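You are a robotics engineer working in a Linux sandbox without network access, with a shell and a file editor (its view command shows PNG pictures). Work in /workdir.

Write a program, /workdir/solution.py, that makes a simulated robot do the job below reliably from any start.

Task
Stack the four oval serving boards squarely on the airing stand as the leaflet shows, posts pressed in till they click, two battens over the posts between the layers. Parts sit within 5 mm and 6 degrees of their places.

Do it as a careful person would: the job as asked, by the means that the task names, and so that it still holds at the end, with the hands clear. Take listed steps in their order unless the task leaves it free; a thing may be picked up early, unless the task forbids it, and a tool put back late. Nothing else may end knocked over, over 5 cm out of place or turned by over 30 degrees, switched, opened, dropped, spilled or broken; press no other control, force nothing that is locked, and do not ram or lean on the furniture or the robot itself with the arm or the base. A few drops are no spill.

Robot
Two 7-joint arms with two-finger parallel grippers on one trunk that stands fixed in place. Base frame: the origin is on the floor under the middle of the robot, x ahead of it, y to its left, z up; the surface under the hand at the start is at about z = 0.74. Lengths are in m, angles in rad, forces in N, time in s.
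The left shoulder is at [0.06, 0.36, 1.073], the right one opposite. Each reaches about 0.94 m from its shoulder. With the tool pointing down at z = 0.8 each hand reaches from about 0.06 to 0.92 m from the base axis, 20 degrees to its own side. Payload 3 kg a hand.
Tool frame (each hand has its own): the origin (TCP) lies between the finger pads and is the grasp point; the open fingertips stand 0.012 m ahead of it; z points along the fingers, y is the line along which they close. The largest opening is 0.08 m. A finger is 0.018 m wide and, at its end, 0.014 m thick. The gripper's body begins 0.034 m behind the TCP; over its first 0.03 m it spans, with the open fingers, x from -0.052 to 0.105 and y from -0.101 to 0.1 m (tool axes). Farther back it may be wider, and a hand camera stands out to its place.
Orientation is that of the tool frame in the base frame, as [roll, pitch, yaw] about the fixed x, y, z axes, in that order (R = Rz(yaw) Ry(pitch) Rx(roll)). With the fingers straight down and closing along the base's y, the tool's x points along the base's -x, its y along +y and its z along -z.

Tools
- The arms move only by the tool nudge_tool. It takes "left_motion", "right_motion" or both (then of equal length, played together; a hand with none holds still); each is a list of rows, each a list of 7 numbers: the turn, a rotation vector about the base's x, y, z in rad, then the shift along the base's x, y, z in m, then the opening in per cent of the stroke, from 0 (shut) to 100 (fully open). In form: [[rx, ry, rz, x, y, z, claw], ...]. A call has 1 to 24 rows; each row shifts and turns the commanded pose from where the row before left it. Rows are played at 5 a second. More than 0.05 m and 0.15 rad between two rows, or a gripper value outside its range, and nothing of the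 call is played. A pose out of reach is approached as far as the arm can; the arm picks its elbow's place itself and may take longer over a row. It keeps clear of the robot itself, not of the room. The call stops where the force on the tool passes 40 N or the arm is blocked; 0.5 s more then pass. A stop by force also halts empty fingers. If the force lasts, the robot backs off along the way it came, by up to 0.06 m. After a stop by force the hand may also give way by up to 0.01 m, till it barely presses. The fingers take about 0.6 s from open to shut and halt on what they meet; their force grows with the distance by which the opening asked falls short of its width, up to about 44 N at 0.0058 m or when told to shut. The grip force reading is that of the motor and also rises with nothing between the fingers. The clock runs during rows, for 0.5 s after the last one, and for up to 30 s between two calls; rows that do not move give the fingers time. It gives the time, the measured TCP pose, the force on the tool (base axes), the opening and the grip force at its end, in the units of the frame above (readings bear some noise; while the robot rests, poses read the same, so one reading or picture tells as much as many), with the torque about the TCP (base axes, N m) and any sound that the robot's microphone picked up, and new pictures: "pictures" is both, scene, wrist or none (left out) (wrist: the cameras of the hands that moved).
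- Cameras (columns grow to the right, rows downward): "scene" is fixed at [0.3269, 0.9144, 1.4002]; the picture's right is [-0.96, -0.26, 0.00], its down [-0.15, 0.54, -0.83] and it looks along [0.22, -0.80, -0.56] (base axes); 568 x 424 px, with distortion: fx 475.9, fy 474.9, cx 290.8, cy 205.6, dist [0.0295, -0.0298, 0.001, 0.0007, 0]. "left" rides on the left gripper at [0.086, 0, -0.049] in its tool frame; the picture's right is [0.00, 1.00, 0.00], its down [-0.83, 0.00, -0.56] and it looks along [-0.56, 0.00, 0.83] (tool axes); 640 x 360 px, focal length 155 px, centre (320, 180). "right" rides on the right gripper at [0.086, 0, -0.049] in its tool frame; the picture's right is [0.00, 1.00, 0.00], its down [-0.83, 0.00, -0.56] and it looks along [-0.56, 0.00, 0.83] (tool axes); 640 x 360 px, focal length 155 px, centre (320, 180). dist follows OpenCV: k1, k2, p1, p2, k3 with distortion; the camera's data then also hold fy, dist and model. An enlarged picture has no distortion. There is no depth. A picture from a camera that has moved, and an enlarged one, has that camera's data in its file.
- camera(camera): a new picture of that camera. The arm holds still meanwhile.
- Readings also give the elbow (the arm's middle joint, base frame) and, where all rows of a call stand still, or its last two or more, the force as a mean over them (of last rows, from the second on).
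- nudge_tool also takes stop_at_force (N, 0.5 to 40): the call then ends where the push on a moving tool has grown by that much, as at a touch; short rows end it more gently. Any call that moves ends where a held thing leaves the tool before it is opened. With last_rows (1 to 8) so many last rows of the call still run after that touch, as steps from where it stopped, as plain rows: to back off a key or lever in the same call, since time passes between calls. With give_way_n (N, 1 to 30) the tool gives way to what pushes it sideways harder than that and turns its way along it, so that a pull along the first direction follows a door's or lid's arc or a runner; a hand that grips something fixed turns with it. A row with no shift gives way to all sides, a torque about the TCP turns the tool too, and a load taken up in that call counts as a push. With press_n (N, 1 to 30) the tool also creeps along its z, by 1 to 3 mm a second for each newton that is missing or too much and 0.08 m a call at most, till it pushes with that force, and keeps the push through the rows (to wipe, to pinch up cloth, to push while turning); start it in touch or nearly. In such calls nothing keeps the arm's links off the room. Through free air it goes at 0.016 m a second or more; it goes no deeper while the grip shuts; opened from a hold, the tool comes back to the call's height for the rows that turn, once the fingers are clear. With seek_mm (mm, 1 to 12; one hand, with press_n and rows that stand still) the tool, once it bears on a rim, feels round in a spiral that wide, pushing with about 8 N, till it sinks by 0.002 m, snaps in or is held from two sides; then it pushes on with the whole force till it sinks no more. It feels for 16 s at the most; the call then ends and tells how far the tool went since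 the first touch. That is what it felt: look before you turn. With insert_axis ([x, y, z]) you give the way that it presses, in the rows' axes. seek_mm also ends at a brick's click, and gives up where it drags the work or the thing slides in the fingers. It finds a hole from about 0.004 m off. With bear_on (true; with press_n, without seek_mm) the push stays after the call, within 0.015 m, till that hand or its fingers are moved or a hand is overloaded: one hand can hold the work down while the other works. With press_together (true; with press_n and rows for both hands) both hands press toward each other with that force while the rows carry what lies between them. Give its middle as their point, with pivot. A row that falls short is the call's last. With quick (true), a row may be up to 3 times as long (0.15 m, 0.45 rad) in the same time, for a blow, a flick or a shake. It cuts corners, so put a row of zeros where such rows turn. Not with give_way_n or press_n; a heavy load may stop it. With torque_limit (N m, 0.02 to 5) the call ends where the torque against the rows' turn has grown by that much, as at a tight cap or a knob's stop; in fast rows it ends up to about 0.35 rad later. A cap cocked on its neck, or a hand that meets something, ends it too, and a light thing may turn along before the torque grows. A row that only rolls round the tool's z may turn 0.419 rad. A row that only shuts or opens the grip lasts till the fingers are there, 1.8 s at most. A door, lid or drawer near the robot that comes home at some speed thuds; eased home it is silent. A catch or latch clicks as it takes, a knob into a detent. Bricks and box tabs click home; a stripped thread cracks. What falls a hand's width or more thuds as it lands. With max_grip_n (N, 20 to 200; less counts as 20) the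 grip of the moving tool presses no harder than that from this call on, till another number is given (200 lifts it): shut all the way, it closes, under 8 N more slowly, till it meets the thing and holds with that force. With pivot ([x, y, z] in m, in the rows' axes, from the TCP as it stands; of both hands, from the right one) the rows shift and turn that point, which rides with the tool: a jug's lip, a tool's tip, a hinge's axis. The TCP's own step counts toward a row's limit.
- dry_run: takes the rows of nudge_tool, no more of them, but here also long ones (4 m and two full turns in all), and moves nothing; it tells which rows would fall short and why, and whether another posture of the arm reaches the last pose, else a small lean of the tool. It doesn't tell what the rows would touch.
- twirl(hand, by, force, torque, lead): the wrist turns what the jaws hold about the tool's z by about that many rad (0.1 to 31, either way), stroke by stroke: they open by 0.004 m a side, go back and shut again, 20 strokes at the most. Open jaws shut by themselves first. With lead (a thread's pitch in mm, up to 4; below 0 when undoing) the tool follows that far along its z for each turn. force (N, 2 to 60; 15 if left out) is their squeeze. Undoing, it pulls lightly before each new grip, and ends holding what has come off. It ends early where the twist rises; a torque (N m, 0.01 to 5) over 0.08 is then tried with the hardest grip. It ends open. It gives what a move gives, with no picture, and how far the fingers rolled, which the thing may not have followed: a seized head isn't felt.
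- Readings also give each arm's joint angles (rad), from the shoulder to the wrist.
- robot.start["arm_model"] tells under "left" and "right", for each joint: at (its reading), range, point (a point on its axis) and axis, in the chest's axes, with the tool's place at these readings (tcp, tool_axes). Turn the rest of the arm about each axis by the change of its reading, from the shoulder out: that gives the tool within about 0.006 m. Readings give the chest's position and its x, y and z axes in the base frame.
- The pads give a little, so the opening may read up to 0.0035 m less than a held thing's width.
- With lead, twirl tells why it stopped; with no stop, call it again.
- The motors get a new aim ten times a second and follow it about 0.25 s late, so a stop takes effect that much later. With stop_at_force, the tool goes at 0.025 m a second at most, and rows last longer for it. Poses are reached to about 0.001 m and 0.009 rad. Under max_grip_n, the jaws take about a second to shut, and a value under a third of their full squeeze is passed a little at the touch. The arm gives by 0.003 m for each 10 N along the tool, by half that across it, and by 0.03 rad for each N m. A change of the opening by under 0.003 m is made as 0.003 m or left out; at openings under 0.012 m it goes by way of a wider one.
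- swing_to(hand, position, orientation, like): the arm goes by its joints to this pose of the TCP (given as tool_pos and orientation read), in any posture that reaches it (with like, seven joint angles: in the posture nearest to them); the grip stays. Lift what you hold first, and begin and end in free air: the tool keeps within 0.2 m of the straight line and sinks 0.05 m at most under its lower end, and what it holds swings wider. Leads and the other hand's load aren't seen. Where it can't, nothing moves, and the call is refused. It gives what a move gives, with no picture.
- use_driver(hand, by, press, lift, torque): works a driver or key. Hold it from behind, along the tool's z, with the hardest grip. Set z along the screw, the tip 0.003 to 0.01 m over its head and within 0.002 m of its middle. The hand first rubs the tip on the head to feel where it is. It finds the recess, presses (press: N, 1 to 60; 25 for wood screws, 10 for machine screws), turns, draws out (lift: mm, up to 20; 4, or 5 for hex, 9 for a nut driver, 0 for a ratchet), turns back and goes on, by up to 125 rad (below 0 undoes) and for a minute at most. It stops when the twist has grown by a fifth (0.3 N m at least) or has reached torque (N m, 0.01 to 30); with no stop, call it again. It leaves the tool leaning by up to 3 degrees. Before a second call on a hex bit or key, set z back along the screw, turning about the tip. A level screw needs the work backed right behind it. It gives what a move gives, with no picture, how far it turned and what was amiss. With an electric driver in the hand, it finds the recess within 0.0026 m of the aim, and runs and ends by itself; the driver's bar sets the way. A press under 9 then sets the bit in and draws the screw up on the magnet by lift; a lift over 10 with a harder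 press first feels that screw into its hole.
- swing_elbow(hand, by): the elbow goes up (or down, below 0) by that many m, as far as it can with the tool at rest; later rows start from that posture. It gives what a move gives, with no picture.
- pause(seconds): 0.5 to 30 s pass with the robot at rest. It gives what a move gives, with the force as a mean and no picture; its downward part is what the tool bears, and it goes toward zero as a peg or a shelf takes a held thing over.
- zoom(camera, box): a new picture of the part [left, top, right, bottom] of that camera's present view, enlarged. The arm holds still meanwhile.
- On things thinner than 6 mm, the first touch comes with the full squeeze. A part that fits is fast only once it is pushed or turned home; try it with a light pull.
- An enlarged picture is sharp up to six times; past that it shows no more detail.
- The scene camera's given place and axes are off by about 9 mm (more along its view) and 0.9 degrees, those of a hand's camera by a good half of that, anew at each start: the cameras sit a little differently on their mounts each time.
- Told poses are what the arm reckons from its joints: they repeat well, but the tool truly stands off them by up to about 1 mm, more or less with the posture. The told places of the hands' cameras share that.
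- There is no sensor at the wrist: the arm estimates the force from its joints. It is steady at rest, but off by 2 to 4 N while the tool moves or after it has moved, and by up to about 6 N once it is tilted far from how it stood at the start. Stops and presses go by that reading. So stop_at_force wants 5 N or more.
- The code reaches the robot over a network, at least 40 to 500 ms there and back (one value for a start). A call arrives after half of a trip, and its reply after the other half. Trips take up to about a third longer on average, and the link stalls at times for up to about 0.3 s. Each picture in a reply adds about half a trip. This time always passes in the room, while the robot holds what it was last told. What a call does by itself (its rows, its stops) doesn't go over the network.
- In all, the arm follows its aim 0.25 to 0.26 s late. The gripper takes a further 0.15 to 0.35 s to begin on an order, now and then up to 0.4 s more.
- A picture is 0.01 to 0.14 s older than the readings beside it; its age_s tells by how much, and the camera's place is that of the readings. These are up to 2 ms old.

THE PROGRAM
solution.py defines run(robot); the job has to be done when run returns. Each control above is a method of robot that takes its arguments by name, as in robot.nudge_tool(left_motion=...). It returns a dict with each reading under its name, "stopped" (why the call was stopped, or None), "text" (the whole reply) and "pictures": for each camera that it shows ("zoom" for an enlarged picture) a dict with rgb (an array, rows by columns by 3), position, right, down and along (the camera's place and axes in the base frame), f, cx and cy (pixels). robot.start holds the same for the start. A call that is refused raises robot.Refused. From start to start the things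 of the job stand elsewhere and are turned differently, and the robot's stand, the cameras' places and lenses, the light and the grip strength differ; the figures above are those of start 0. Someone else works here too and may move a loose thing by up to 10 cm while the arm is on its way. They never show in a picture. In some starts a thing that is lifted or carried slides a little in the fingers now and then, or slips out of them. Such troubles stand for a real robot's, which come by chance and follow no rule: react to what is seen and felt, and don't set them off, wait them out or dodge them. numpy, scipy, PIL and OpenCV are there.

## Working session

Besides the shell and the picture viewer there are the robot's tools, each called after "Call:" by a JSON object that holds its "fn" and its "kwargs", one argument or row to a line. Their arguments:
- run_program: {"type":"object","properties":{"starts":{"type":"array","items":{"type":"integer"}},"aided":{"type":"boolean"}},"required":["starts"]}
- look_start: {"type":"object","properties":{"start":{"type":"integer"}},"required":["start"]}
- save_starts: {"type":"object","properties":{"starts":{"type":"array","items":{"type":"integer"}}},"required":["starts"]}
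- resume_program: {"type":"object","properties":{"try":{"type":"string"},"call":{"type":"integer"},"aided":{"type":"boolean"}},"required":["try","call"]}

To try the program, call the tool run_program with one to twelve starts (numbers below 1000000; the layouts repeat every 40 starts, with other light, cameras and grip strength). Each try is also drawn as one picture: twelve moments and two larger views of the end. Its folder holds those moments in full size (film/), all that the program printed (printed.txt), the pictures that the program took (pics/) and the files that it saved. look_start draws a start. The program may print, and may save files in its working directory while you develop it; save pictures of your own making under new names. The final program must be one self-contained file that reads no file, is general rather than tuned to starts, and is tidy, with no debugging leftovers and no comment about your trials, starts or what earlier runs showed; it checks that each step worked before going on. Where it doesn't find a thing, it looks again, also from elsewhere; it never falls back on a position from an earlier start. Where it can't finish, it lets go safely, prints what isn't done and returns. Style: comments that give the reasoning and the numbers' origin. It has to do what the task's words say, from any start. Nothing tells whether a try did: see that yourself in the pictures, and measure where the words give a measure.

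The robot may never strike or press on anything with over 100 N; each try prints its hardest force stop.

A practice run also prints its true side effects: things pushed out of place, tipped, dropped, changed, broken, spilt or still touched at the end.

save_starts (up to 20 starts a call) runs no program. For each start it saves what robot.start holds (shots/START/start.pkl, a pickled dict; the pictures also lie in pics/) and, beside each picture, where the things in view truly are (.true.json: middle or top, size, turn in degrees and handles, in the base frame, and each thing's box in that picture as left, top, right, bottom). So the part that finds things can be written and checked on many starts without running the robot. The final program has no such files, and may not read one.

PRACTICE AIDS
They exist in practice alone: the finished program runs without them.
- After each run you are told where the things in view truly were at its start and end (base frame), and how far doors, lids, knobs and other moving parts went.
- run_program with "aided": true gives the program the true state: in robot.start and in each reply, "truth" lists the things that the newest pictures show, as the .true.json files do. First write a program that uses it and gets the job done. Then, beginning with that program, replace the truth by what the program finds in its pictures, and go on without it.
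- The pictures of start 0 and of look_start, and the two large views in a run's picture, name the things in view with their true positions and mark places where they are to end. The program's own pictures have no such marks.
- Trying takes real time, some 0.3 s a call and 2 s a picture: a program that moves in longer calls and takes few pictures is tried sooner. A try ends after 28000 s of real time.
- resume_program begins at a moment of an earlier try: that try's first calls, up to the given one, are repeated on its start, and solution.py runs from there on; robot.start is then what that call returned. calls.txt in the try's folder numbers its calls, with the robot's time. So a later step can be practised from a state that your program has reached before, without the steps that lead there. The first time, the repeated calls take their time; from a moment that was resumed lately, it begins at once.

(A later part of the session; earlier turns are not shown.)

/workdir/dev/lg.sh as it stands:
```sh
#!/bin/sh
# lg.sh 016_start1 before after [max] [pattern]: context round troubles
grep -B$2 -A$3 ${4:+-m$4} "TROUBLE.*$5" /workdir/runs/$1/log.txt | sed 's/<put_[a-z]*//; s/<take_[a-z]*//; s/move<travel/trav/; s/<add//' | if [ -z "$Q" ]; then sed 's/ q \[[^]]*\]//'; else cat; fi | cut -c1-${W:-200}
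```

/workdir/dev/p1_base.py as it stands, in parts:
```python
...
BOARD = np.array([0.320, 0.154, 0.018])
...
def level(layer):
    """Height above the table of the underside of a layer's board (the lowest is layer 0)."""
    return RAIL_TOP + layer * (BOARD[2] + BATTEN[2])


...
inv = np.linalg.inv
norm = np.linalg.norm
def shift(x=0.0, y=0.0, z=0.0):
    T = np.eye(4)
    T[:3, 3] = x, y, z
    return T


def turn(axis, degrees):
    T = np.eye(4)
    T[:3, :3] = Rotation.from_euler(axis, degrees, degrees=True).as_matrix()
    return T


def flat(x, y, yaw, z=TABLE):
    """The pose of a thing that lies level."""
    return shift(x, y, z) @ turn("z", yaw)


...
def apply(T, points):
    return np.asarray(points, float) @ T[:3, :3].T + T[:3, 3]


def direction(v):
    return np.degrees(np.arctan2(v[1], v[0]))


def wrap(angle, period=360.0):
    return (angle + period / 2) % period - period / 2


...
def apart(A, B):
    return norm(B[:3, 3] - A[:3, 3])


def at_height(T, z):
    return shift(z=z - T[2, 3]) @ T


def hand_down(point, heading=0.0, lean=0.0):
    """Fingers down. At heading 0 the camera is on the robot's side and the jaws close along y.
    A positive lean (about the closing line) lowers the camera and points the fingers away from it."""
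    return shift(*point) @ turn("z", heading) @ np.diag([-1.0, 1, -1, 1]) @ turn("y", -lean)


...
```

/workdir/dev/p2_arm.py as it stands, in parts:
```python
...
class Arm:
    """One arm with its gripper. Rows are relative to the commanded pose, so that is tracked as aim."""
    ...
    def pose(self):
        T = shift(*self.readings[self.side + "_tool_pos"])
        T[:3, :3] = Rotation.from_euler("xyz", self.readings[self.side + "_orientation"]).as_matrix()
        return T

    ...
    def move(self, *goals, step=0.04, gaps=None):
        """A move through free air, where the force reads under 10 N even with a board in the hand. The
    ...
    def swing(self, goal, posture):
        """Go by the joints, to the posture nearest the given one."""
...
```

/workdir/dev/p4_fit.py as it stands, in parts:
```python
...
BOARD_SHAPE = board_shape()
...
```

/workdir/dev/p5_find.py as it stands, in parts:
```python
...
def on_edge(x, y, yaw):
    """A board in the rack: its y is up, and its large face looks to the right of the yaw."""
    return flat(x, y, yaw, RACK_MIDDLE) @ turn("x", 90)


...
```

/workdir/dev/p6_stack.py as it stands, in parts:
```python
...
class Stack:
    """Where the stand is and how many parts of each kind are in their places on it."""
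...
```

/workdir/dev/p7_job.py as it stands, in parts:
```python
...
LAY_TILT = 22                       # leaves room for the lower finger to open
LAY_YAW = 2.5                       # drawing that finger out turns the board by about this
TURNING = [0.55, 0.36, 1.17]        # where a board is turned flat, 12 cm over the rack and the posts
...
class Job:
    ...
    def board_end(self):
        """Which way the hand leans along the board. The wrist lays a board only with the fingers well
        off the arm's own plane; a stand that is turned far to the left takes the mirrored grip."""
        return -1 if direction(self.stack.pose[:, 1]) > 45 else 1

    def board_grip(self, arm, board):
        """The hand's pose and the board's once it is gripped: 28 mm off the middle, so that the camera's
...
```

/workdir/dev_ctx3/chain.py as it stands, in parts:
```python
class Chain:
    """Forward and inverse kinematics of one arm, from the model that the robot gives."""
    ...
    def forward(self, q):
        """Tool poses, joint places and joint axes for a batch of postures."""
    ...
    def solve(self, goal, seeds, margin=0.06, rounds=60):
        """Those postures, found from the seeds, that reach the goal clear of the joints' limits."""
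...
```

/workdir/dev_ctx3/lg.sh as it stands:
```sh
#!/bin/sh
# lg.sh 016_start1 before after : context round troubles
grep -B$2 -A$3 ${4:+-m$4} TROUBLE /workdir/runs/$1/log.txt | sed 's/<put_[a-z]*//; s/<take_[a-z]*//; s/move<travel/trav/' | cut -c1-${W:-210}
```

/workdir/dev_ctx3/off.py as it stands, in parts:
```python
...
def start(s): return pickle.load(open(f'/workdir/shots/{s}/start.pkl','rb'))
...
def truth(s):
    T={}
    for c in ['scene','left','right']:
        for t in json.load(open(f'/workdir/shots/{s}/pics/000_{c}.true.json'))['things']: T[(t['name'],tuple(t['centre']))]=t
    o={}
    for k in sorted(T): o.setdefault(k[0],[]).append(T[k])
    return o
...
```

```bash
cd /workdir; grep -h "SWING put_board" runs/017_*/log.txt runs/016_*/log.txt | cut -c1-200 | head -40; for s in 1 8 10 15 28 33 35 2; do echo $s; cat runs/017_start$s/printed.txt; done
```

```text
284.4 l SWING put_board<add p [0.6362, -0.024, 1.17] miss 0.7 op 0.018 q [1.0, 0.5, -0.1, 1.3, -1.1, 1.6, -2.6] 
497.9 l SWING put_board<add p [0.6352, -0.024, 1.1704] miss 0.7 op 0.018 q [1.0, 0.5, -0.1, 1.3, -1.1, 1.6, -2.6] 
698.7 l SWING put_board<add p [0.6367, -0.0239, 1.1696] miss 0.9 op 0.018 q [1.0, 0.5, -0.1, 1.3, -1.1, 1.6, -2.6] 
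889.5 l SWING put_board<add p [0.6355, -0.0244, 1.1706] miss 0.7 op 0.018 q [1.0, 0.5, -0.1, 1.4, -1.1, 1.6, -2.6] 
267.1 l SWING put_board<add p [0.5515, 0.1142, 1.1697] miss 0.5 op 0.018 q [0.9, -0.3, -0.4, 2.4, -2.0, 0.4, 0.3] 
432.6 l SWING put_board<add p [0.5491, 0.1155, 1.1695] miss 0.5 op 0.018 q [0.9, -0.4, -0.4, 2.4, -1.9, 0.5, 0.3] 
594.5 l SWING put_board<add p [0.5485, 0.1158, 1.1696] miss 0.7 op 0.018 q [0.9, -0.4, -0.4, 2.4, -1.9, 0.5, 0.3] 
770.5 l SWING put_board<add p [0.5492, 0.1158, 1.1693] miss 0.9 op 0.018 q [0.9, -0.4, -0.4, 2.4, -1.9, 0.5, 0.3] 
237.0 l SWING put_board<add p [0.5494, 0.3602, 1.1706] miss 152.0 op 0.0179 q [-0.2, -0.3, 0.1, 2.2, 0.4, 1.2, 1.7] 
239.6 l SWING put_board<add p [0.5501, 0.3602, 1.1699] miss 152.0 op 0.0179 q [-0.2, -0.3, 0.1, 2.2, 0.4, 1.2, 1.7] 
242.1 l SWING put_board<add p [0.5501, 0.3602, 1.1699] miss 152.0 op 0.0179 q [-0.2, -0.3, 0.1, 2.2, 0.4, 1.2, 1.7] 
244.6 l SWING put_board<add p [0.5501, 0.3602, 1.1699] miss 152.0 op 0.0179 q [-0.2, -0.3, 0.1, 2.2, 0.4, 1.2, 1.7] 
247.1 l SWING put_board<add p [0.5501, 0.3602, 1.1699] miss 152.0 op 0.0179 q [-0.2, -0.3, 0.1, 2.2, 0.4, 1.2, 1.7] 
249.6 l SWING put_board<add p [0.5501, 0.3602, 1.1699] miss 152.0 op 0.0179 q [-0.2, -0.3, 0.1, 2.2, 0.4, 1.2, 1.7] 
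205.6 l SWING put_board<add p [0.5495, 0.3593, 1.1691] miss 137.6 op 0.0179 q [-0.3, -0.3, 0.1, 2.1, 0.4, 1.3, 1.5] 
208.1 l SWING put_board<add p [0.5496, 0.3593, 1.1695] miss 137.6 op 0.0179 q [-0.3, -0.3, 0.1, 2.1, 0.4, 1.3, 1.5] 
210.7 l SWING put_board<add p [0.5496, 0.3593, 1.1695] miss 137.6 op 0.0179 q [-0.3, -0.3, 0.1, 2.1, 0.4, 1.3, 1.5] 
213.2 l SWING put_board<add p [0.5496, 0.3593, 1.1695] miss 137.6 op 0.0179 q [-0.3, -0.3, 0.1, 2.1, 0.4, 1.3, 1.5] 
215.7 l SWING put_board<add p [0.5496, 0.3593, 1.1695] miss 137.6 op 0.0179 q [-0.3, -0.3, 0.1, 2.1, 0.4, 1.3, 1.5] 
218.2 l SWING put_board<add p [0.5496, 0.3593, 1.1695] miss 137.6 op 0.0179 q [-0.3, -0.3, 0.1, 2.1, 0.4, 1.3, 1.5] 
220.4 l SWING put_board<add p [0.5725, 0.2566, 1.1694] miss 0.8 op 0.018 q [0.3, -0.4, 0.1, 2.5, -1.6, 0.7, 0.2] 
409.6 l SWING put_board<add p [0.5735, 0.2535, 1.1699] miss 0.3 op 0.018 q [0.3, -0.4, 0.1, 2.5, -1.6, 0.7, 0.2] 
652.3 l SWING put_board<add p [0.5733, 0.2536, 1.1695] miss 0.6 op 0.018 q [0.3, -0.4, 0.1, 2.5, -1.6, 0.7, 0.3] 
897.3 l SWING put_board<add p [0.5737, 0.2538, 1.17] miss 0.1 op 0.018 q [0.3, -0.4, 0.1, 2.5, -1.6, 0.7, 0.2] 
241.4 l SWING put_board<add p [0.6112, 0.1928, 1.1692] miss 0.8 op 0.018 q [0.4, -0.2, 0.0, 2.3, -1.5, 0.8, 0.3] 
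473.4 l SWING put_board<add p [0.6111, 0.1909, 1.1693] miss 0.8 op 0.018 q [0.5, -0.2, 0.0, 2.3, -1.5, 0.9, 0.3] 
647.2 l SWING put_board<add p [0.61, 0.1907, 1.1698] miss 0.5 op 0.018 q [0.5, -0.2, -0.0, 2.3, -1.5, 0.9, 0.2] 
1109.5 l SWING put_board<add p [0.6094, 0.191, 1.1699] miss 0.4 op 0.018 q [0.5, -0.2, -0.0, 2.3, -1.5, 0.9, 0.3] 
224.1 l SWING put_board p [0.5299, 0.1015, 1.1694] miss 0.6 op 0.0181 q [0.2, -0.1, 0.6, 2.1, -1.2, 1.5, 0.3] 
367.8 l SWING put_board p [0.5302, 0.1016, 1.1701] miss 1.0 op 0.0178 q [0.3, -0.1, 0.6, 2.1, -1.2, 1.5, 0.3] 
522.3 l SWING put_board p [0.5294, 0.1004, 1.1701] miss 0.2 op 0.0181 q [0.3, -0.1, 0.5, 2.1, -1.2, 1.5, 0.3] 
689.0 l SWING put_board p [0.5327, 0.0989, 1.1702] miss 0.6 op 0.0181 q [0.3, -0.0, 0.5, 2.1, -1.2, 1.5, 0.3] 
195.5 l SWING put_board p [0.569, 0.1671, 1.1705] miss 0.8 op 0.018 q [0.3, -0.3, 0.2, 2.4, -1.6, 0.6, 0.3] 
372.0 l SWING put_board p [0.568, 0.1628, 1.1691] miss 1.0 op 0.018 q [0.3, -0.3, 0.2, 2.4, -1.6, 0.7, 0.3] 
531.0 l SWING put_board p [0.5678, 0.1638, 1.1698] miss 0.9 op 0.018 q [0.3, -0.3, 0.2, 2.4, -1.6, 0.6, 0.3] 
699.7 l SWING put_board p [0.5674, 0.1641, 1.1698] miss 0.5 op 0.018 q [0.3, -0.3, 0.2, 2.4, -1.6, 0.7, 0.3] 
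197.2 l SWING put_board p [0.6755, 0.1086, 1.1699] miss 0.7 op 0.018 q [1.1, 0.8, -0.7, 1.1, -0.6, 1.8, -2.7] 
387.1 l SWING put_board p [0.6745, 0.1111, 1.1701] miss 0.6 op 0.018 q [0.8, 0.7, -0.2, 1.1, -1.0, 1.9, -2.6] 
562.0 l SWING put_board p [0.6745, 0.1111, 1.1708] miss 1.0 op 0.018 q [1.1, 0.8, -0.7, 1.1, -0.6, 1.8, -2.7] 
217.7 l SWING put_board p [0.6109, 0.1908, 1.1695] miss 0.6 op 0.018 q [0.5, -0.2, -0.0, 2.3, -1.5, 0.9, 0.3] 
1
post 1: a post has slid in the fingers
batten 3: the right arm was stopped on its way
8
batten 5: a part is not to be seen in the fingers
batten 5: a part is not to be seen in the fingers
board 4: the fingers met something on the way down
board 4: the fingers met something on the way down
board 4: the fingers met something on the way down
board 4: the fingers met something on the way down
board 4: the fingers met something on the way down
10
15
board 1: a board has slid in the fingers
board 1: a board has slid in the fingers
board 1: a board has slid in the fingers
board 1: a board has slid in the fingers
board 1: a board has slid in the fingers
board 1: a board has slid in the fingers
Not done: board 1, squaring board 1, batten 1, seating batten 1, batten 2, seating batten 2, board 2, squaring board 2, batten 3, seating batten 3, batten 4, seating batten 4, board 3, squaring board 3, batten 5, seating batten 5, batten 6, seating batten 6, board 4, squaring board 4
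28
post 3: a post has slid in the fingers
post 3: the left arm was stopped on its way
post 4: no post was found
post 4: no post was found
post 4: no post was found
post 4: no post was found
post 4: no post was found
post 4: no post was found
Not done: post 4, finding the battens, board 1, squaring board 1, batten 1, seating batten 1, batten 2, seating batten 2, board 2, squaring board 2, batten 3, seating batten 3, batten 4, seating batten 4, board 3, squaring board 3, batten 5, seating batten 5, batten 6, seating batten 6, board 4, squaring board 4
33
board 1: the left arm finds no way to a pose
board 1: the left arm finds no way to a pose
board 1: the left arm finds no way to a pose
board 1: the left arm finds no way to a pose
board 1: the left arm finds no way to a pose
board 1: the left arm finds no way to a pose
Not done: board 1, squaring board 1, batten 1, seating batten 1, batten 2, seating batten 2, board 2, squaring board 2, batten 3, seating batten 3, batten 4, seating batten 4, board 3, squaring board 3, batten 5, seating batten 5, batten 6, seating batten 6, board 4, squaring board 4
35
batten 3: the fingers met something on the way down
2
post 2: a post has slid in the fingers
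board 1: the left arm finds no way to a pose
board 1: the left arm finds no way to a pose
board 1: the left arm finds no way to a pose
board 1: the left arm finds no way to a pose
board 1: the left arm finds no way to a pose
board 1: the left arm finds no way to a pose
Not done: board 1, squaring board 1, batten 1, seating batten 1, batten 2, seating batten 2, board 2, squaring board 2, batten 3, seating batten 3, batten 4, seating batten 4, board 3, squaring board 3, batten 5, seating batten 5, batten 6, seating batten 6, board 4, squaring board 4
```

```bash
cd /workdir; cat dev/plancheck.py; tail -8 runs/017_start33/calls.txt; grep -n "FIT" runs/017_start33/log.txt | grep refit | tail -2; grep -n "FIT" runs/017_start2/log.txt | grep refit | tail -2;  python3 - <<'E'
exec(open('/workdir/dev/off.py').read())
S=start(33); print(S['arm_model']['left']['range'], S['arm_model']['left']['at'])
E
```

```text
# offline planning check over all layouts
exec(open('/workdir/dev/off.py').read())
for s in range(40):
    T=truth(s); S=start(s)
    R=types.SimpleNamespace(start=S); job=Job(R)
    st=T['airing stand'][0]; pose=flat(*st['centre'][:2],st['yaw'])
    job.stack=Stack(pose @ turn("z", 180 * (abs(wrap(direction(pose[:, 1]) - 40)) > 90)))
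    out=[]
    job.expected=sorted([flat(*t['centre'][:2],0,POST_FOOT) for t in T['corner post']],key=lambda p:-p[1,3])
    for k in range(4):
        post,*job.expected=job.expected
        try: g=job.post_grip(job.left,post); out.append('p%d'%round(np.degrees(np.arccos(-g[2,2]))))
        except Trouble: out.append('POST!')
        job.stack.posts+=1
    bats=sorted([flat(*t['centre'][:2],t['yaw']+90,TABLE+.01) for t in T['spacer batten']],key=lambda p:p[0,3])
    boards=sorted([on_edge(*t['centre'][:2],t['yaw']) for t in T['oval serving board']],key=lambda p:p[0,3])
    BATTEN_GRIP=.045; job.lift_batten=lambda *a: setattr(job,'st',a[1].side[0]); job.put_down=lambda p: setattr(job,'spot',p)
    for k in range(6):
        if k%2==0:
            try: job.board_grip(job.left,boards[k//2])
            except Trouble: out.append('BOARD!')
            job.stack.boards+=1
        b,*bats=bats
        if k==5: b=shift(-.05)@b
        place=job.stack.pose@batten_place(k)
        P=job.batten_plans(b,bats,place); tag=''
        if not P:
            job.spot=None; job.bring_nearer(b,bats,place)
            if job.spot is not None: b=job.spot; P=job.batten_plans(b,bats,place); tag='STAGE'+job.st
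        out.append(tag+(P[0][0].side[0]+'%d/%.0f'%(round(np.degrees(np.arcsin((b@P[0][1])[:3,2]@-(b@P[0][1]@turn('y',0))[:3,0]*0+-(b@P[0][1])[2,0]))),job.room_at(b,P[0][1],bats)[0]*1000) if P else 'NONE!'))
        job.cleared.append(b); job.stack.battens+=1
    try: job.board_grip(job.left,boards[3])
    except Trouble: out.append('BOARD!')
    print(s,*out)
160 219.2 s nudge_tool
161 222.4 s nudge_tool
162 227.7 s nudge_tool
163 231.3 s nudge_tool
164 233.1 s nudge_tool
165 234.2 s nudge_tool
166 235.4 s nudge_tool
167 238.2 s swing_to
135:   FIT 29 [26] fit<refit<put_post share 0.98 d [-0.5  0.3  0. ] [ 0.   0.  -0.3] at [0.6569 0.2011 0.74  ] -100.0
136:   FIT 30 [26] fit<refit<put_post share 0.93 d [ 0. -0.  0.] [ 0.  0. -0.] at [0.6569 0.2011 0.74  ] -100.0
168:   FIT 36 [31] fit<refit<put_post share 0.99 d [-0.2  0.5  0. ] [ 0.   0.  -0.2] at [0.5873 0.1664 0.74  ] -106.4
169:   FIT 37 [31] fit<refit<put_post share 0.81 d [ 0.1 -0.   0. ] [ 0.  0. -0.] at [0.5872 0.1663 0.74  ] -106.4
[[-2.86234, 2.86234], [-1.72788, 1.72788], [-2.86234, 2.86234], [0.10472, 3.03687], [-2.86234, 2.86234], [-0.57596, 3.12414], [-3.64774, 2.07694]] [0.09215, 0.04747, -0.0014, 1.99474, 0.00017, 1.09956, 0.09146]
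```

```bash
cd /workdir; cat > dev/t7.py <<'E'
exec(open('/workdir/dev/off.py').read())
def chest(S):
    T=shift(*S['chest position']); T[:3,:3]=np.array(S['chest axes']).T; return T
rng=np.random.default_rng(0)
def setup(s):
    T=truth(s); S=start(s)
    job=Job(types.SimpleNamespace(start=S))
    st=T['airing stand'][0]; pose=flat(*st['centre'][:2],st['yaw'])
    job.stack=Stack(pose @ turn("z", 180 * (abs(wrap(direction(pose[:, 1]) - 40)) > 90)))
    boards=sorted([on_edge(*t['centre'][:2],t['yaw']) for t in T['oval serving board']],key=lambda p:p[0,3])
    grip,b=job.board_grip(job.left,boards[0]); held=inv(grip)@b
    goal=(job.stack.pose @ turn("z", -LAY_YAW * job.board_end()) @ shift(0, 0.06, level(0))@ turn("x", -LAY_TILT) @ shift(0, -0.06, BOARD[2] / 2) @ turn("z", 180) @ inv(held))
    return job,Chain(S['arm_model']['left'],chest(S)),grip,held,goal,boards
def path(C,q0,q1,held):
    Q=np.linspace(q0,q1,41); T,P,A=C.forward(Q); p=T[:,:3,3]
    d=p[-1]-p[0]; t=np.clip((p-p[0])@d/(d@d),0,1); dev=norm(p-p[0]-t[:,None]*d,axis=1).max()
    pts=np.vstack([x for x,_ in BOARD_SHAPE]); low=min(apply(t@held,pts)[:,2].min() for t in T)
    return dev,min(p[0,2],p[-1,2])-p[:,2].min(),low
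if __name__=='__main__':
  for s in map(int,sys.argv[1:]):
    job,C,grip,held,goal,boards=setup(s)
    up=shift(*(TURNING-grip[:3,3]))@grip
    q0=C.solve(up,[[-.3,-.3,.1,2.1,.4,1.3,1.5]])[0]
    G=at_height(goal,TURNING[2]); like=np.array([0.6, -0.1, 0, 2.2, -1.7, 0.9, 0.6 if job.board_end() > 0 else -2.4])
    print(s,'goal',G[:3,3],'z',G[:3,2],'q0',q0.round(2))
    Q=C.solve(G,like+rng.normal(0,.6,(40,7)))
    Q=Q[np.argsort(norm(Q-like,axis=1))]
    for q in Q[:40:5]: print('   ',q.round(2),'dist %.2f'%norm(q-like),np.round(path(C,q0,q,held),3))
E
python3 dev/t7.py 33 2 10 35 8
```

```text
33 goal [0.6183 0.2377 1.17  ] z [ 0.9246  0.1453 -0.352 ] q0 [-0.27 -0.25  0.13  2.11  0.4   1.28  1.5 ]
    [ 0.45 -0.26 -0.23  2.34 -1.94  0.41  0.34] dist 0.70 [0.078 0.014 1.004]
    [ 0.59 -0.27 -0.35  2.34 -1.94  0.44  0.32] dist 0.72 [0.076 0.013 1.004]
    [ 0.21 -0.25 -0.01  2.33 -1.93  0.36  0.37] dist 0.77 [0.082 0.013 1.005]
    [ 0.71 -0.28 -0.46  2.35 -1.94  0.47  0.3 ] dist 0.78 [0.073 0.013 1.005]
    [-0.03 -0.25  0.21  2.32 -1.93  0.31  0.41] dist 0.96 [0.087 0.012 1.007]
    [ 1.17 -0.42 -0.86  2.37 -1.98  0.64  0.21] dist 1.22 [0.063 0.007 1.013]
    [-0.49 -0.3   0.63  2.3  -1.95  0.19  0.51] dist 1.49 [0.101 0.007 1.016]
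    [ 1.66 -0.94 -1.15  2.43 -2.14  1.11 -0.05] dist 1.96 [0.085 0.    1.033]
2 goal [0.5525 0.2047 1.17  ] z [ 0.9348  0.0479 -0.352 ] q0 [-0.29 -0.28  0.15  2.15  0.41  1.22  1.64]
    [ 0.5  -0.43 -0.19  2.51 -1.94  0.41  0.32] dist 0.80 [0.047 0.012 1.007]
    [ 0.59 -0.44 -0.27  2.51 -1.94  0.44  0.3 ] dist 0.81 [0.044 0.012 1.006]
    [ 0.18 -0.42  0.09  2.49 -1.95  0.29  0.4 ] dist 0.92 [0.058 0.01  1.011]
    [ 0.92 -0.52 -0.55  2.53 -1.95  0.58  0.22] dist 1.00 [0.034 0.01  1.008]
    [ 1.05 -0.56 -0.65  2.54 -1.96  0.65  0.18] dist 1.13 [0.03  0.008 1.011]
    [ 1.23 -0.66 -0.79  2.55 -1.99  0.77  0.12] dist 1.34 [0.032 0.004 1.017]
    [-0.39 -0.49  0.58  2.43 -2.06  0.08  0.66] dist 1.53 [0.097 0.003 1.026]
    [-1.   -0.92  0.98  2.6  -1.04 -0.46 -0.07] dist 2.66 [0.137 0.    1.033]
10 goal [0.5504 0.1119 1.17  ] z [ 0.9308 -0.0989 -0.352 ] q0 [-0.22 -0.13  0.09  1.96  0.32  1.49  1.03]
    [ 0.59 -0.32 -0.13  2.4  -1.95  0.38  0.36] dist 0.70 [0.079 0.015 1.006]
    [ 0.66 -0.32 -0.19  2.4  -1.95  0.4   0.34] dist 0.71 [0.078 0.015 1.006]
    [ 0.41 -0.31  0.03  2.39 -1.95  0.33  0.39] dist 0.74 [0.084 0.014 1.007]
    [ 0.35 -0.31  0.08  2.39 -1.95  0.32  0.4 ] dist 0.77 [0.086 0.014 1.007]
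    [ 0.18 -0.32  0.23  2.38 -1.95  0.27  0.44] dist 0.89 [0.091 0.012 1.009]
    [ 0.06 -0.33  0.34  2.37 -1.96  0.24  0.47] dist 1.00 [0.096 0.011 1.011]
    [ 1.33 -0.47 -0.76  2.44 -1.98  0.64  0.2 ] dist 1.27 [0.061 0.009 1.015]
    [-0.51 -0.46  0.84  2.3  -2.11  0.03  0.78] dist 1.75 [0.144 0.002 1.026]
35 goal [0.5746 0.2533 1.17  ] z [ 0.8345  0.424  -0.352 ] q0 [-0.27 -0.24  0.13  2.11  0.4   1.29  1.49]
    [ 0.45 -0.37 -0.08  2.47 -1.61  0.79  0.26] dist 0.56 [0.038 0.027 0.989]
    [ 0.39 -0.37 -0.03  2.47 -1.6   0.77  0.26] dist 0.58 [0.038 0.027 0.989]
    [ 0.31 -0.37  0.04  2.47 -1.59  0.74  0.26] dist 0.62 [0.038 0.026 0.989]
    [ 0.78 -0.4  -0.37  2.47 -1.67  0.9   0.25] dist 0.67 [0.038 0.026 0.99 ]
    [ 0.85 -0.41 -0.43  2.47 -1.68  0.93  0.25] dist 0.74 [0.037 0.026 0.991]
    [ 0.09 -0.38  0.23  2.47 -1.55  0.67  0.26] dist 0.81 [0.037 0.023 0.992]
    [-0.12 -0.41  0.41  2.47 -1.5   0.59  0.26] dist 1.05 [0.035 0.019 0.997]
    [ 1.52 -0.71 -0.93  2.49 -1.87  1.32  0.17] dist 1.60 [0.052 0.004 1.018]
8 goal [0.6106 0.1923 1.17  ] z [ 0.8345  0.424  -0.352 ] q0 [-0.23 -0.16  0.1   1.99  0.34  1.45  1.12]
    [ 0.52 -0.19 -0.04  2.29 -1.55  0.86  0.27] dist 0.40 [0.04  0.03  0.992]
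    [ 0.43 -0.19  0.04  2.29 -1.54  0.85  0.27] dist 0.43 [0.04  0.03  0.992]
    [ 0.84 -0.2  -0.35  2.29 -1.58  0.92  0.27] dist 0.57 [0.037 0.03  0.993]
    [ 0.22 -0.19  0.23  2.29 -1.51  0.81  0.26] dist 0.61 [0.041 0.029 0.992]
    [ 0.12 -0.2   0.32  2.29 -1.5   0.8   0.26] dist 0.71 [0.041 0.028 0.993]
    [ 1.14 -0.23 -0.61  2.29 -1.62  0.98  0.26] dist 0.90 [0.033 0.027 0.996]
    [ 1.26 -0.26 -0.72  2.29 -1.64  1.02  0.26] dist 1.05 [0.03  0.024 0.999]
    [ 1.72 -0.47 -1.07  2.3  -1.78  1.24  0.23] dist 1.67 [0.025 0.006 1.02 ]
```

```bash
cd /workdir; grep -n " 20[3-9]\.[0-9] s" runs/017_start33/calls.txt; cat dev/mk.sh; cat > dev/e20.py <<'E'
def run(robot):
    job=Job(robot); arm=job.left
    held=inv(arm.pose)
    G=np.array(GOAL)
    q0=arm.joints; T0=arm.pose
    for dz,like in ((0,[0.6,-0.1,0,2.2,-1.7,0.9,0.6]),(0,[1.17,-0.42,-0.86,2.37,-1.98,0.64,0.21]),(0,[0.45,-0.26,-0.23,2.34,-1.94,0.41,0.34]),(0,None),(-.05,[0.6,-0.1,0,2.2,-1.7,0.9,0.6])):
        g=shift(z=dz)@G
        try:
            kw=dict(like=like) if like else {}
            r=robot.swing_to(hand='left',position=g[:3,3].tolist(),orientation=Rotation.from_matrix(g[:3,:3]).as_euler('xyz').tolist(),**kw)
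            print(dz,like,'OK',r['left_joint angles'],r['stopped'])
            r=robot.swing_to(hand='left',position=T0[:3,3].tolist(),orientation=Rotation.from_matrix(T0[:3,:3]).as_euler('xyz').tolist(),like=q0)
            print('back',r['left_joint angles'])
        except robot.Refused as e:
            print(dz,like,'REFUSED',e)
    rows=arm.rows([G],.04)
    print(robot.dry_run(left_motion=rows)['text'])
E
python3 - <<'E'
import sys; sys.argv=['x']
exec(open('/workdir/dev/t7.py').read())
job,C,grip,held,goal,boards=setup(33)
G=at_height(goal,1.17)
s=open('/workdir/dev/e20.py').read()
open('/workdir/dev/e20.py','w').write('GOAL=%r\n'%G.tolist()+s)
E
sh dev/mk.sh dev/e20.py; tail -5 solution.py
```

```text
143:143 203.6 s nudge_tool
144:144 205.6 s nudge_tool
145:145 206.6 s nudge_tool
146:146 207.4 s nudge_tool
147:147 208.1 s nudge_tool
148:148 209.1 s nudge_tool
149:149 209.9 s nudge_tool
#!/bin/sh
# experiment build: library + debug hooks + one experiment
cd /workdir; cat dev/p[0-9]_*.py dev/dbg.py "$@" > solution.py; python3 -m py_compile solution.py
            print('back',r['left_joint angles'])
        except robot.Refused as e:
            print(dz,like,'REFUSED',e)
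    rows=arm.rows([G],.04)
    print(robot.dry_run(left_motion=rows)['text'])
```

Call:
{"fn": "resume_program", "kwargs": {
  "try": "017_start33",
  "call": 144
}}

```text
start 33: the program crashed; ended at 206 s after 0 calls; force stops 0; side effects: bs board0 is still touched; picture: runs/018_start33/film.png
truly, at the start (base frame, m): airing stand middle [0.659, 0.2, 0.761], turned -100.0 degrees; oval serving board middle [0.592, 0.552, 0.832], turned -79.0 degrees; spacer batten middle [0.52, -0.097, 0.75], turned -178.0 degrees; spacer batten middle [0.577, -0.068, 0.75], turned 179.0 degrees; oval serving board middle [0.649, 0.563, 0.832], turned -79.0 degrees; spacer batten middle [0.639, -0.071, 0.75], turned 174.0 degrees; spacer batten middle [0.726, -0.058, 0.75], turned 172.0 degrees; oval serving board middle [0.705, 0.575, 0.832], turned -79.0 degrees; spacer batten middle [0.791, -0.065, 0.75], turned 179.0 degrees; spacer batten middle [0.846, -0.07, 0.75], turned -180.0 degrees; oval serving board middle [0.762, 0.586, 0.832], turned -79.0 degrees; corner post middle [0.831, 0.254, 0.826], turned 90.0 degrees; corner post middle [0.832, 0.204, 0.826], turned 90.0 degrees; corner post middle [0.832, 0.154, 0.826], turned 90.0 degrees; corner post middle [0.832, 0.104, 0.826], turned 90.0 degrees; glass tube middle [0.645, -0.305, 0.818], turned 90.0 degrees
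truly, at the end (base frame, m): airing stand middle [0.659, 0.2, 0.761], turned -99.0 degrees; oval serving board middle [0.544, 0.387, 1.109], turned -79.0 degrees; spacer batten middle [0.52, -0.097, 0.75], turned -178.0 degrees; spacer batten middle [0.577, -0.068, 0.75], turned 179.0 degrees; oval serving board middle [0.649, 0.563, 0.832], turned -79.0 degrees; spacer batten middle [0.639, -0.071, 0.75], turned 174.0 degrees; spacer batten middle [0.726, -0.058, 0.75], turned 172.0 degrees; oval serving board middle [0.705, 0.575, 0.832], turned -79.0 degrees; spacer batten middle [0.791, -0.065, 0.75], turned 179.0 degrees; spacer batten middle [0.846, -0.07, 0.75], turned -180.0 degrees; oval serving board middle [0.762, 0.586, 0.832], turned -79.0 degrees; corner post middle [0.587, 0.298, 0.847], turned 93.0 degrees; corner post middle [0.56, 0.13, 0.847], turned 81.0 degrees; corner post middle [0.758, 0.27, 0.847], turned 98.0 degrees; corner post middle [0.731, 0.102, 0.847], turned 85.0 degrees; tube rail middle [0.579, -0.57, 0.747], turned -89.0 degrees
Traceback (most recent call last):
  File "solution.py", line 1496, in run
    job=Job(robot); arm=job.left
  File "solution.py", line 893, in __init__
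    self.eyes = {arm: Eye(arm, readings["pictures"][arm.side]) for arm in self.arms}
                               ~~~~~~~~~~~~~~~~~~~~^^^^^^^^^^
KeyError: 'left'
```

```bash
cd /workdir; sed -i 's/job=Job(robot); arm=job.left/arm=Arm(robot,"left",dict(robot.start))/' dev/e20.py; sh dev/mk.sh dev/e20.py
```

```text
(no output)
```

Call:
{"fn": "resume_program", "kwargs": {
  "try": "017_start33",
  "call": 144
}}

```text
start 33: the program ran to its end; ended at 215 s after 7 calls; force stops 0; side effects: bs board0 is still touched; picture: runs/019_start33/film.png
truly, at the start (base frame, m): airing stand middle [0.659, 0.2, 0.761], turned -100.0 degrees; oval serving board middle [0.592, 0.552, 0.832], turned -79.0 degrees; spacer batten middle [0.52, -0.097, 0.75], turned -178.0 degrees; spacer batten middle [0.577, -0.068, 0.75], turned 179.0 degrees; oval serving board middle [0.649, 0.563, 0.832], turned -79.0 degrees; spacer batten middle [0.639, -0.071, 0.75], turned 174.0 degrees; spacer batten middle [0.726, -0.058, 0.75], turned 172.0 degrees; oval serving board middle [0.705, 0.575, 0.832], turned -79.0 degrees; spacer batten middle [0.791, -0.065, 0.75], turned 179.0 degrees; spacer batten middle [0.846, -0.07, 0.75], turned -180.0 degrees; oval serving board middle [0.762, 0.586, 0.832], turned -79.0 degrees; corner post middle [0.831, 0.254, 0.826], turned 90.0 degrees; corner post middle [0.832, 0.204, 0.826], turned 90.0 degrees; corner post middle [0.832, 0.154, 0.826], turned 90.0 degrees; corner post middle [0.832, 0.104, 0.826], turned 90.0 degrees; glass tube middle [0.645, -0.305, 0.818], turned 90.0 degrees
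truly, at the end (base frame, m): airing stand middle [0.659, 0.2, 0.761], turned -99.0 degrees; oval serving board middle [0.544, 0.386, 1.109], turned -78.0 degrees; spacer batten middle [0.52, -0.097, 0.75], turned -178.0 degrees; spacer batten middle [0.577, -0.068, 0.75], turned 179.0 degrees; oval serving board middle [0.649, 0.563, 0.832], turned -79.0 degrees; spacer batten middle [0.639, -0.071, 0.75], turned 174.0 degrees; spacer batten middle [0.726, -0.058, 0.75], turned 172.0 degrees; oval serving board middle [0.705, 0.575, 0.832], turned -79.0 degrees; spacer batten middle [0.791, -0.065, 0.75], turned 179.0 degrees; spacer batten middle [0.846, -0.07, 0.75], turned -180.0 degrees; oval serving board middle [0.762, 0.586, 0.832], turned -79.0 degrees; corner post middle [0.587, 0.298, 0.847], turned 93.0 degrees; corner post middle [0.56, 0.13, 0.847], turned 81.0 degrees; corner post middle [0.758, 0.27, 0.847], turned 98.0 degrees; corner post middle [0.731, 0.102, 0.847], turned 85.0 degrees; tube rail middle [0.579, -0.57, 0.747], turned -89.0 degrees
0 [0.6, -0.1, 0, 2.2, -1.7, 0.9, 0.6] REFUSED it found no way there; nothing moved
0 [1.17, -0.42, -0.86, 2.37, -1.98, 0.64, 0.21] REFUSED it found no way there; nothing moved
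0 [0.45, -0.26, -0.23, 2.34, -1.94, 0.41, 0.34] REFUSED it found no way there; nothing moved
0 None OK [1.66, -0.925, -1.148, 2.429, -2.135, 1.107, -0.044] None
back [-0.241, -0.253, 0.103, 2.126, 0.403, 1.267, 1.508]
-0.05 [0.6, -0.1, 0, 2.2, -1.7, 0.9, 0.6] REFUSED it found no way there; nothing moved
left hand would fall short: row 13, 14 (row 13: joint 7 at its end (1 is at the shoulder); short by 0.005 m and 0.105 rad; another posture of the arm reaches the last pose)
```

```bash
cd /workdir; head -1 dev/e20.py > dev/e21.py; cat >> dev/e21.py <<'E'
def run(robot):
    arm=Arm(robot,"left",dict(robot.start)); arm.gap=0
    G=np.array(GOAL)
    q0=arm.joints; T0=arm.pose
    L=[0.6,-0.1,0,2.2,-1.7,0.9,0.6]
    def sw(name,g,like):
        try: arm.swing(g,like); print(name,'OK',np.round(arm.joints,2),np.round(arm.readings['left_elbow'],2)); return True
        except Trouble as e: print(name,'refused'); return False
    for by in (-20,-10,5,10,15,20,30):
        if sw(f'by {by}',G@inv(G)@shift(*G[:3,3])@turn('z',by)@shift(*-G[:3,3])@G,L):
            if by==30: break
            sw('  back',T0,q0)
    arm.move(G); print('moved',np.round(arm.joints,2),apart(arm.pose,G))
    qG=arm.joints
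    if sw('  back from goal',T0,q0):
        if not sw('  again with own joints',G,qG):
            sw('by 30',shift(*G[:3,3])@turn('z',30)@shift(*-G[:3,3])@G,L); arm.move(G)
    sw('same pose',G,L)
    sw('same pose up',shift(z=.02)@G,arm.joints)
    sw('park',hand_down([0.38, 0.48, 1.17]),[-0.3, -0.7, 0, 2.6, 0, 1.3, -0.3])
    sw('from park',G,L)
E
sh dev/mk.sh dev/e21.py
```

```text
(no output)
```

Call:
{"fn": "resume_program", "kwargs": {
  "try": "017_start33",
  "call": 144
}}

```text
start 33: the program ran to its end; ended at 227 s after 14 calls; force stops 0; side effects: bs board0 is still touched; picture: runs/020_start33/film.png
truly, at the start (base frame, m): airing stand middle [0.659, 0.2, 0.761], turned -100.0 degrees; oval serving board middle [0.592, 0.552, 0.832], turned -79.0 degrees; spacer batten middle [0.52, -0.097, 0.75], turned -178.0 degrees; spacer batten middle [0.577, -0.068, 0.75], turned 179.0 degrees; oval serving board middle [0.649, 0.563, 0.832], turned -79.0 degrees; spacer batten middle [0.639, -0.071, 0.75], turned 174.0 degrees; spacer batten middle [0.726, -0.058, 0.75], turned 172.0 degrees; oval serving board middle [0.705, 0.575, 0.832], turned -79.0 degrees; spacer batten middle [0.791, -0.065, 0.75], turned 179.0 degrees; spacer batten middle [0.846, -0.07, 0.75], turned -180.0 degrees; oval serving board middle [0.762, 0.586, 0.832], turned -79.0 degrees; corner post middle [0.831, 0.254, 0.826], turned 90.0 degrees; corner post middle [0.832, 0.204, 0.826], turned 90.0 degrees; corner post middle [0.832, 0.154, 0.826], turned 90.0 degrees; corner post middle [0.832, 0.104, 0.826], turned 90.0 degrees; glass tube middle [0.645, -0.305, 0.818], turned 90.0 degrees
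truly, at the end (base frame, m): airing stand middle [0.659, 0.2, 0.761], turned -99.0 degrees; oval serving board middle [0.667, 0.199, 1.146], turned 78.0 degrees; spacer batten middle [0.52, -0.097, 0.75], turned -178.0 degrees; spacer batten middle [0.577, -0.068, 0.75], turned 179.0 degrees; oval serving board middle [0.649, 0.563, 0.832], turned -79.0 degrees; spacer batten middle [0.639, -0.071, 0.75], turned 174.0 degrees; spacer batten middle [0.726, -0.058, 0.75], turned 172.0 degrees; oval serving board middle [0.705, 0.575, 0.832], turned -79.0 degrees; spacer batten middle [0.791, -0.065, 0.75], turned 179.0 degrees; spacer batten middle [0.846, -0.07, 0.75], turned -180.0 degrees; oval serving board middle [0.762, 0.586, 0.832], turned -79.0 degrees; corner post middle [0.587, 0.298, 0.847], turned 93.0 degrees; corner post middle [0.56, 0.13, 0.847], turned 81.0 degrees; corner post middle [0.758, 0.27, 0.847], turned 98.0 degrees; corner post middle [0.731, 0.102, 0.847], turned 85.0 degrees; tube rail middle [0.579, -0.57, 0.747], turned -89.0 degrees
by -20 refused
by -10 refused
by 5 refused
by 10 refused
by 15 refused
by 20 OK [ 0.38 -0.22 -0.01  2.32 -1.57  0.8   0.26] [0.07 0.36 1.4 ]
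  back OK [-0.22 -0.25  0.08  2.13  0.4   1.26  1.51] [0.06 0.35 1.4 ]
by 30 OK [ 0.62 -0.16 -0.16  2.25 -1.46  1.04  0.26] [0.09 0.35 1.4 ]
moved [ 0.58 -0.27 -0.35  2.35 -1.94  0.44  0.32] 0.0007821373622466606
  back from goal refused
same pose OK [ 0.58 -0.27 -0.35  2.34 -1.94  0.44  0.32] [0.07 0.39 1.4 ]
same pose up OK [ 0.58 -0.29 -0.34  2.33 -1.87  0.43  0.24] [0.06 0.39 1.4 ]
park OK [-0.39 -0.7   0.02  2.46  0.02  1.38 -0.38] [-0.07  0.31  1.37]
from park OK [ 0.58 -0.27 -0.35  2.34 -1.93  0.44  0.31] [0.07 0.39 1.4 ]
```

```bash
cd /workdir; W=230 dev/lg.sh 017_start8 12 14 1 "not to be seen"; echo; W=230 dev/lg.sh 017_start8 8 2 5 "met something"
```

```text
   LOOK 68 right look_for_battens<next_batten zoom 1.4
   FIT 105 [68] fit_batten<find_battens<look_for_battens share 0.96 d [ 1. -1.  0.] [0.  0.  0.5] at [ 0.7974 -0.1143  0.75  ] 90.5
   FIT 106 [68] fit_batten<find_battens<look_for_battens share 0.85 d [-0.1 -0.1  0. ] [0.  0.  0.1] at [ 0.8449 -0.1094  0.75  ] 89.5
710.2 r 24 trav<lift_batten p [0.7979, -0.0854, 0.8196] F [0.5, -0.1, -0.6] op 0.0338 
   LOOK 69 right look_again<lift_batten<bring_nearer zoom 1.0
   FIT 107 [69] fit_batten<look_again<lift_batten share 1.00 d [-0.9 -0.3  0. ] [ 0.   0.  -0.1] at [ 0.7977 -0.1151  0.75  ] 90.4
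711.8 r 1 move<close_on<lift_batten p [0.7981, -0.0866, 0.7949] F [0.1, -0.1, -0.7] op 0.0338 
715.0 r 12 feel<close_on<lift_batten 7 p [0.7984, -0.0858, 0.7601] F [1.8, 0.0, -0.4] op 0.0338 
716.5 r 2 grip<close_on<lift_batten p [0.7985, -0.0861, 0.7602] F [1.9, -0.1, -0.2] op 0.0256 
718.9 r 8 move<lift_batten<bring_nearer p [0.7982, -0.0858, 0.8267] F [0.6, -0.3, -2.3] op 0.0256 
   LOOK 70 right see_batten<lift_batten<bring_nearer zoom 1.0
   FIT 108 [70] see_held<see_batten<lift_batten share 0.38 d [0.6 0.2 3.9] [ 0.   0.3 -0.2] at [ 0.798  -0.0852  0.8306] 90.2
TROUBLE a part is not to be seen in the fingers see_held<see_batten<lift_batten
720.6 r 2 grip<recover p [0.7983, -0.0859, 0.8263] F [0.6, -0.3, -2.3] op 0.0256 
726.2 r 24 feel<recover 7 p [0.7983, -0.0858, 0.7782] F [0.6, 0.8, -0.3] op 0.0256 
728.9 r 10 feel<recover 7 p [0.7986, -0.0861, 0.76] F [0.6, 0.0, 2.7] op 0.0256 
730.3 r 2 grip<let_go p [0.7984, -0.086, 0.7578] F [0.5, -0.2, -0.3] op 0.0385 
732.4 r 6 move<rise p [0.7983, -0.0863, 0.9897] F [0.2, 0.4, -0.5] op 0.0385 
734.5 r 3 move<rise<park p [0.776, -0.0944, 1.0894] F [0.5, -0.2, -0.3] op 0.0385 
738.4 r SWING park<recover p [0.3802, -0.4803, 1.1197] miss 0.5 op 0.0385 
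742.4 r 12 trav<go_over p [0.6657, -0.1469, 1.0655] F [1.8, -0.2, -2.0] op 0.0385 
   LOOK 71 right look_for_battens<next_batten zoom 1.4
   FIT 109 [71] fit_batten<find_battens<look_for_battens share 0.81 d [ 0.3 -0.4  0. ] [0.  0.  0.1] at [ 0.8452 -0.1101  0.75  ] 89.4
   FIT 110 [71] fit_batten<find_battens<look_for_battens share 0.96 d [ 0.5 -1.   0. ] [ 0.   0.  -0.4] at [ 0.7985 -0.1148  0.75  ] 90.3
748.6 r 24 trav<lift_batten p [0.7989, -0.0853, 0.821] F [0.6, 0.0, -0.8] op 0.0356 
   LOOK 72 right look_again<lift_batten<bring_nearer zoom 1.0
   FIT 111 [72] fit_batten<look_again<lift_batten share 1.00 d [-0.8 -0.2  0. ] [ 0.   0.  -0.1] at [ 0.7987 -0.1157  0.75  ] 90.2

953.2 l 6 trav p [0.7886, 0.5185, 1.0172] F [2.2, -1.1, -0.3] op 0.036 
   LOOK 89 left take_board zoom 1.0
   FIT 132 [89] fit_board_on_edge share 0.78 d [ 7.   0.  -5.5] [-0.2  2.2  0. ] at [0.8653 0.4688 0.832 ] -103.8
955.9 l 3 move p [0.838, 0.4467, 0.9643] F [-1.4, -1.8, -1.4] op 0.036 
956.9 l 1 move<close_on p [0.8379, 0.4466, 0.9259] F [0.6, -1.1, -0.7] op 0.036 
958.6 l 12 feel<close_on 7 p [0.8382, 0.4464, 0.9176] F [0.4, -0.5, -0.3] op 0.036 ['stopped in row 5 (left hand): touch']
960.3 l 10 feel<close_on 7 p [0.8386, 0.446, 0.9129] F [-1.1, -0.4, -2.7] op 0.036 ['stopped in row 5 (left hand): touch']
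961.8 l 8 feel<close_on 7 p [0.8388, 0.4465, 0.9124] F [2.6, -1.3, 0.5] op 0.0364 ['stopped in row 4 (left hand): touch']
TROUBLE the fingers met something on the way down close_on
965.7 l 8 feel<recover 15 p [0.8378, 0.4468, 0.9895] F [-1.1, -0.4, -1.8] op 0.036 
967.9 l 3 move<rise<park p [0.8261, 0.4455, 1.0896] F [-2.0, 0.2, -0.6] op 0.036 
--
   LOOK 91 left look_for_boards zoom 1.0
982.5 l 6 trav p [0.791, 0.5226, 1.0178] F [-1.7, -0.3, -0.6] op 0.036 
   LOOK 92 left take_board zoom 1.0
   FIT 133 [92] fit_board_on_edge share 0.52 d [  2.4   0.  -12.4] [0.9 0.5 0. ] at [0.8614 0.4717 0.832 ] -103.5
984.6 l 3 move p [0.8396, 0.4476, 0.9661] F [-0.7, -0.5, -0.9] op 0.036 
986.4 l 1 move<close_on p [0.84, 0.4468, 0.9263] F [-1.1, -1.7, -0.5] op 0.036 
988.8 l 12 feel<close_on 7 p [0.8407, 0.4474, 0.912] F [-0.8, -1.7, 0.9] op 0.0364 ['stopped in row 8 (left hand): touch']
990.3 l 7 feel<close_on 7 p [0.8412, 0.448, 0.9105] F [0.8, -1.6, -3.6] op 0.036 ['stopped in row 4 (left hand): touch']
TROUBLE the fingers met something on the way down close_on
994.2 l 8 feel<recover 15 p [0.84, 0.4477, 0.9892] F [0.2, 0.1, -0.8] op 0.036 
995.6 l 3 move<rise<park p [0.812, 0.445, 1.089] F [-1.0, 1.0, -3.2] op 0.036 
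--
   LOOK 94 left look_for_boards zoom 1.0
1009.3 l 6 trav p [0.7903, 0.5248, 1.0176] F [-1.5, 0.2, -1.4] op 0.036 
   LOOK 95 left take_board zoom 1.0
   FIT 134 [95] fit_board_on_edge share 0.53 d [  5.8   0.  -11.1] [0.9 0.3 0. ] at [0.8593 0.4717 0.832 ] -103.7
1011.2 l 3 move p [0.8374, 0.4486, 0.9664] F [0.3, -0.2, -0.5] op 0.036 
1012.2 l 1 move<close_on p [0.8377, 0.448, 0.9286] F [-1.1, 0.7, 0.1] op 0.036 
1014.7 l 12 feel<close_on 7 p [0.8388, 0.4482, 0.9122] F [0.5, -0.6, -1.3] op 0.036 ['stopped in row 8 (left hand): touch']
1016.1 l 8 feel<close_on 7 p [0.8387, 0.4485, 0.9123] F [0.2, -1.0, 0.4] op 0.036 ['stopped in row 3 (left hand): touch']
TROUBLE the fingers met something on the way down close_on
1020.0 l 8 feel<recover 15 p [0.8375, 0.4484, 0.9894] F [-1.8, -1.9, -2.3] op 0.036 
1021.3 l 3 move<rise<park p [0.8139, 0.4458, 1.088] F [1.5, -1.1, -1.2] op 0.036 
--
   LOOK 97 left look_for_boards zoom 1.0
1034.9 l 6 trav p [0.7912, 0.5252, 1.0182] F [-1.1, -0.3, -1.6] op 0.036 
   LOOK 98 left take_board zoom 1.0
   FIT 135 [98] fit_board_on_edge share 0.54 d [  6.3   0.  -11.1] [1.  0.2 0. ] at [0.8592 0.4712 0.832 ] -103.8
1037.6 l 3 move p [0.8373, 0.4483, 0.9659] F [-0.4, -2.7, -2.0] op 0.036 
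1038.7 l 1 move<close_on p [0.8374, 0.4483, 0.9257] F [-0.3, 0.5, -2.4] op 0.036 
1040.9 l 12 feel<close_on 7 p [0.8377, 0.4479, 0.913] F [-0.4, -1.4, -0.2] op 0.036 ['stopped in row 7 (left hand): touch']
1042.5 l 8 feel<close_on 7 p [0.8383, 0.4482, 0.9122] F [0.6, -1.4, -0.6] op 0.0364 ['stopped in row 4 (left hand): touch']
TROUBLE the fingers met something on the way down close_on
1047.1 l 8 feel<recover 15 p [0.8375, 0.4468, 0.989] F [-0.6, -2.8, 0.4] op 0.036 
1048.6 l 3 move<rise<park p [0.814, 0.4448, 1.0894] F [-0.2, -1.9, -2.0] op 0.036 
--
   LOOK 100 left look_for_boards zoom 1.0
1062.3 l 6 trav p [0.7912, 0.5222, 1.0177] F [-1.1, -2.1, 0.8] op 0.036 
   LOOK 101 left take_board zoom 1.0
   FIT 136 [101] fit_board_on_edge share 0.54 d [  3.5   0.  -10.4] [0.7 0.2 0. ] at [0.8592 0.4711 0.832 ] -103.8
1065.0 l 3 move p [0.837, 0.4481, 0.9657] F [-0.5, -3.5, -2.2] op 0.036 
1066.7 l 1 move<close_on p [0.8372, 0.4469, 0.9259] F [-0.1, -2.4, -0.5] op 0.036 
1069.2 l 12 feel<close_on 7 p [0.8385, 0.4466, 0.9109] F [-1.0, -0.4, -0.8] op 0.036 ['stopped in row 9 (left hand): touch']
1070.6 l 7 feel<close_on 7 p [0.838, 0.4477, 0.9099] F [1.9, -1.5, -3.1] op 0.036 ['stopped in row 3 (left hand): touch']
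TROUBLE the fingers met something on the way down close_on
1074.7 l 9 feel<recover 15 p [0.8377, 0.447, 0.9901] F [-0.7, -0.6, -1.1] op 0.036 
1076.4 l 3 move<rise<park p [0.8136, 0.4447, 1.0905] F [-1.4, -0.5, -0.7] op 0.036 
```

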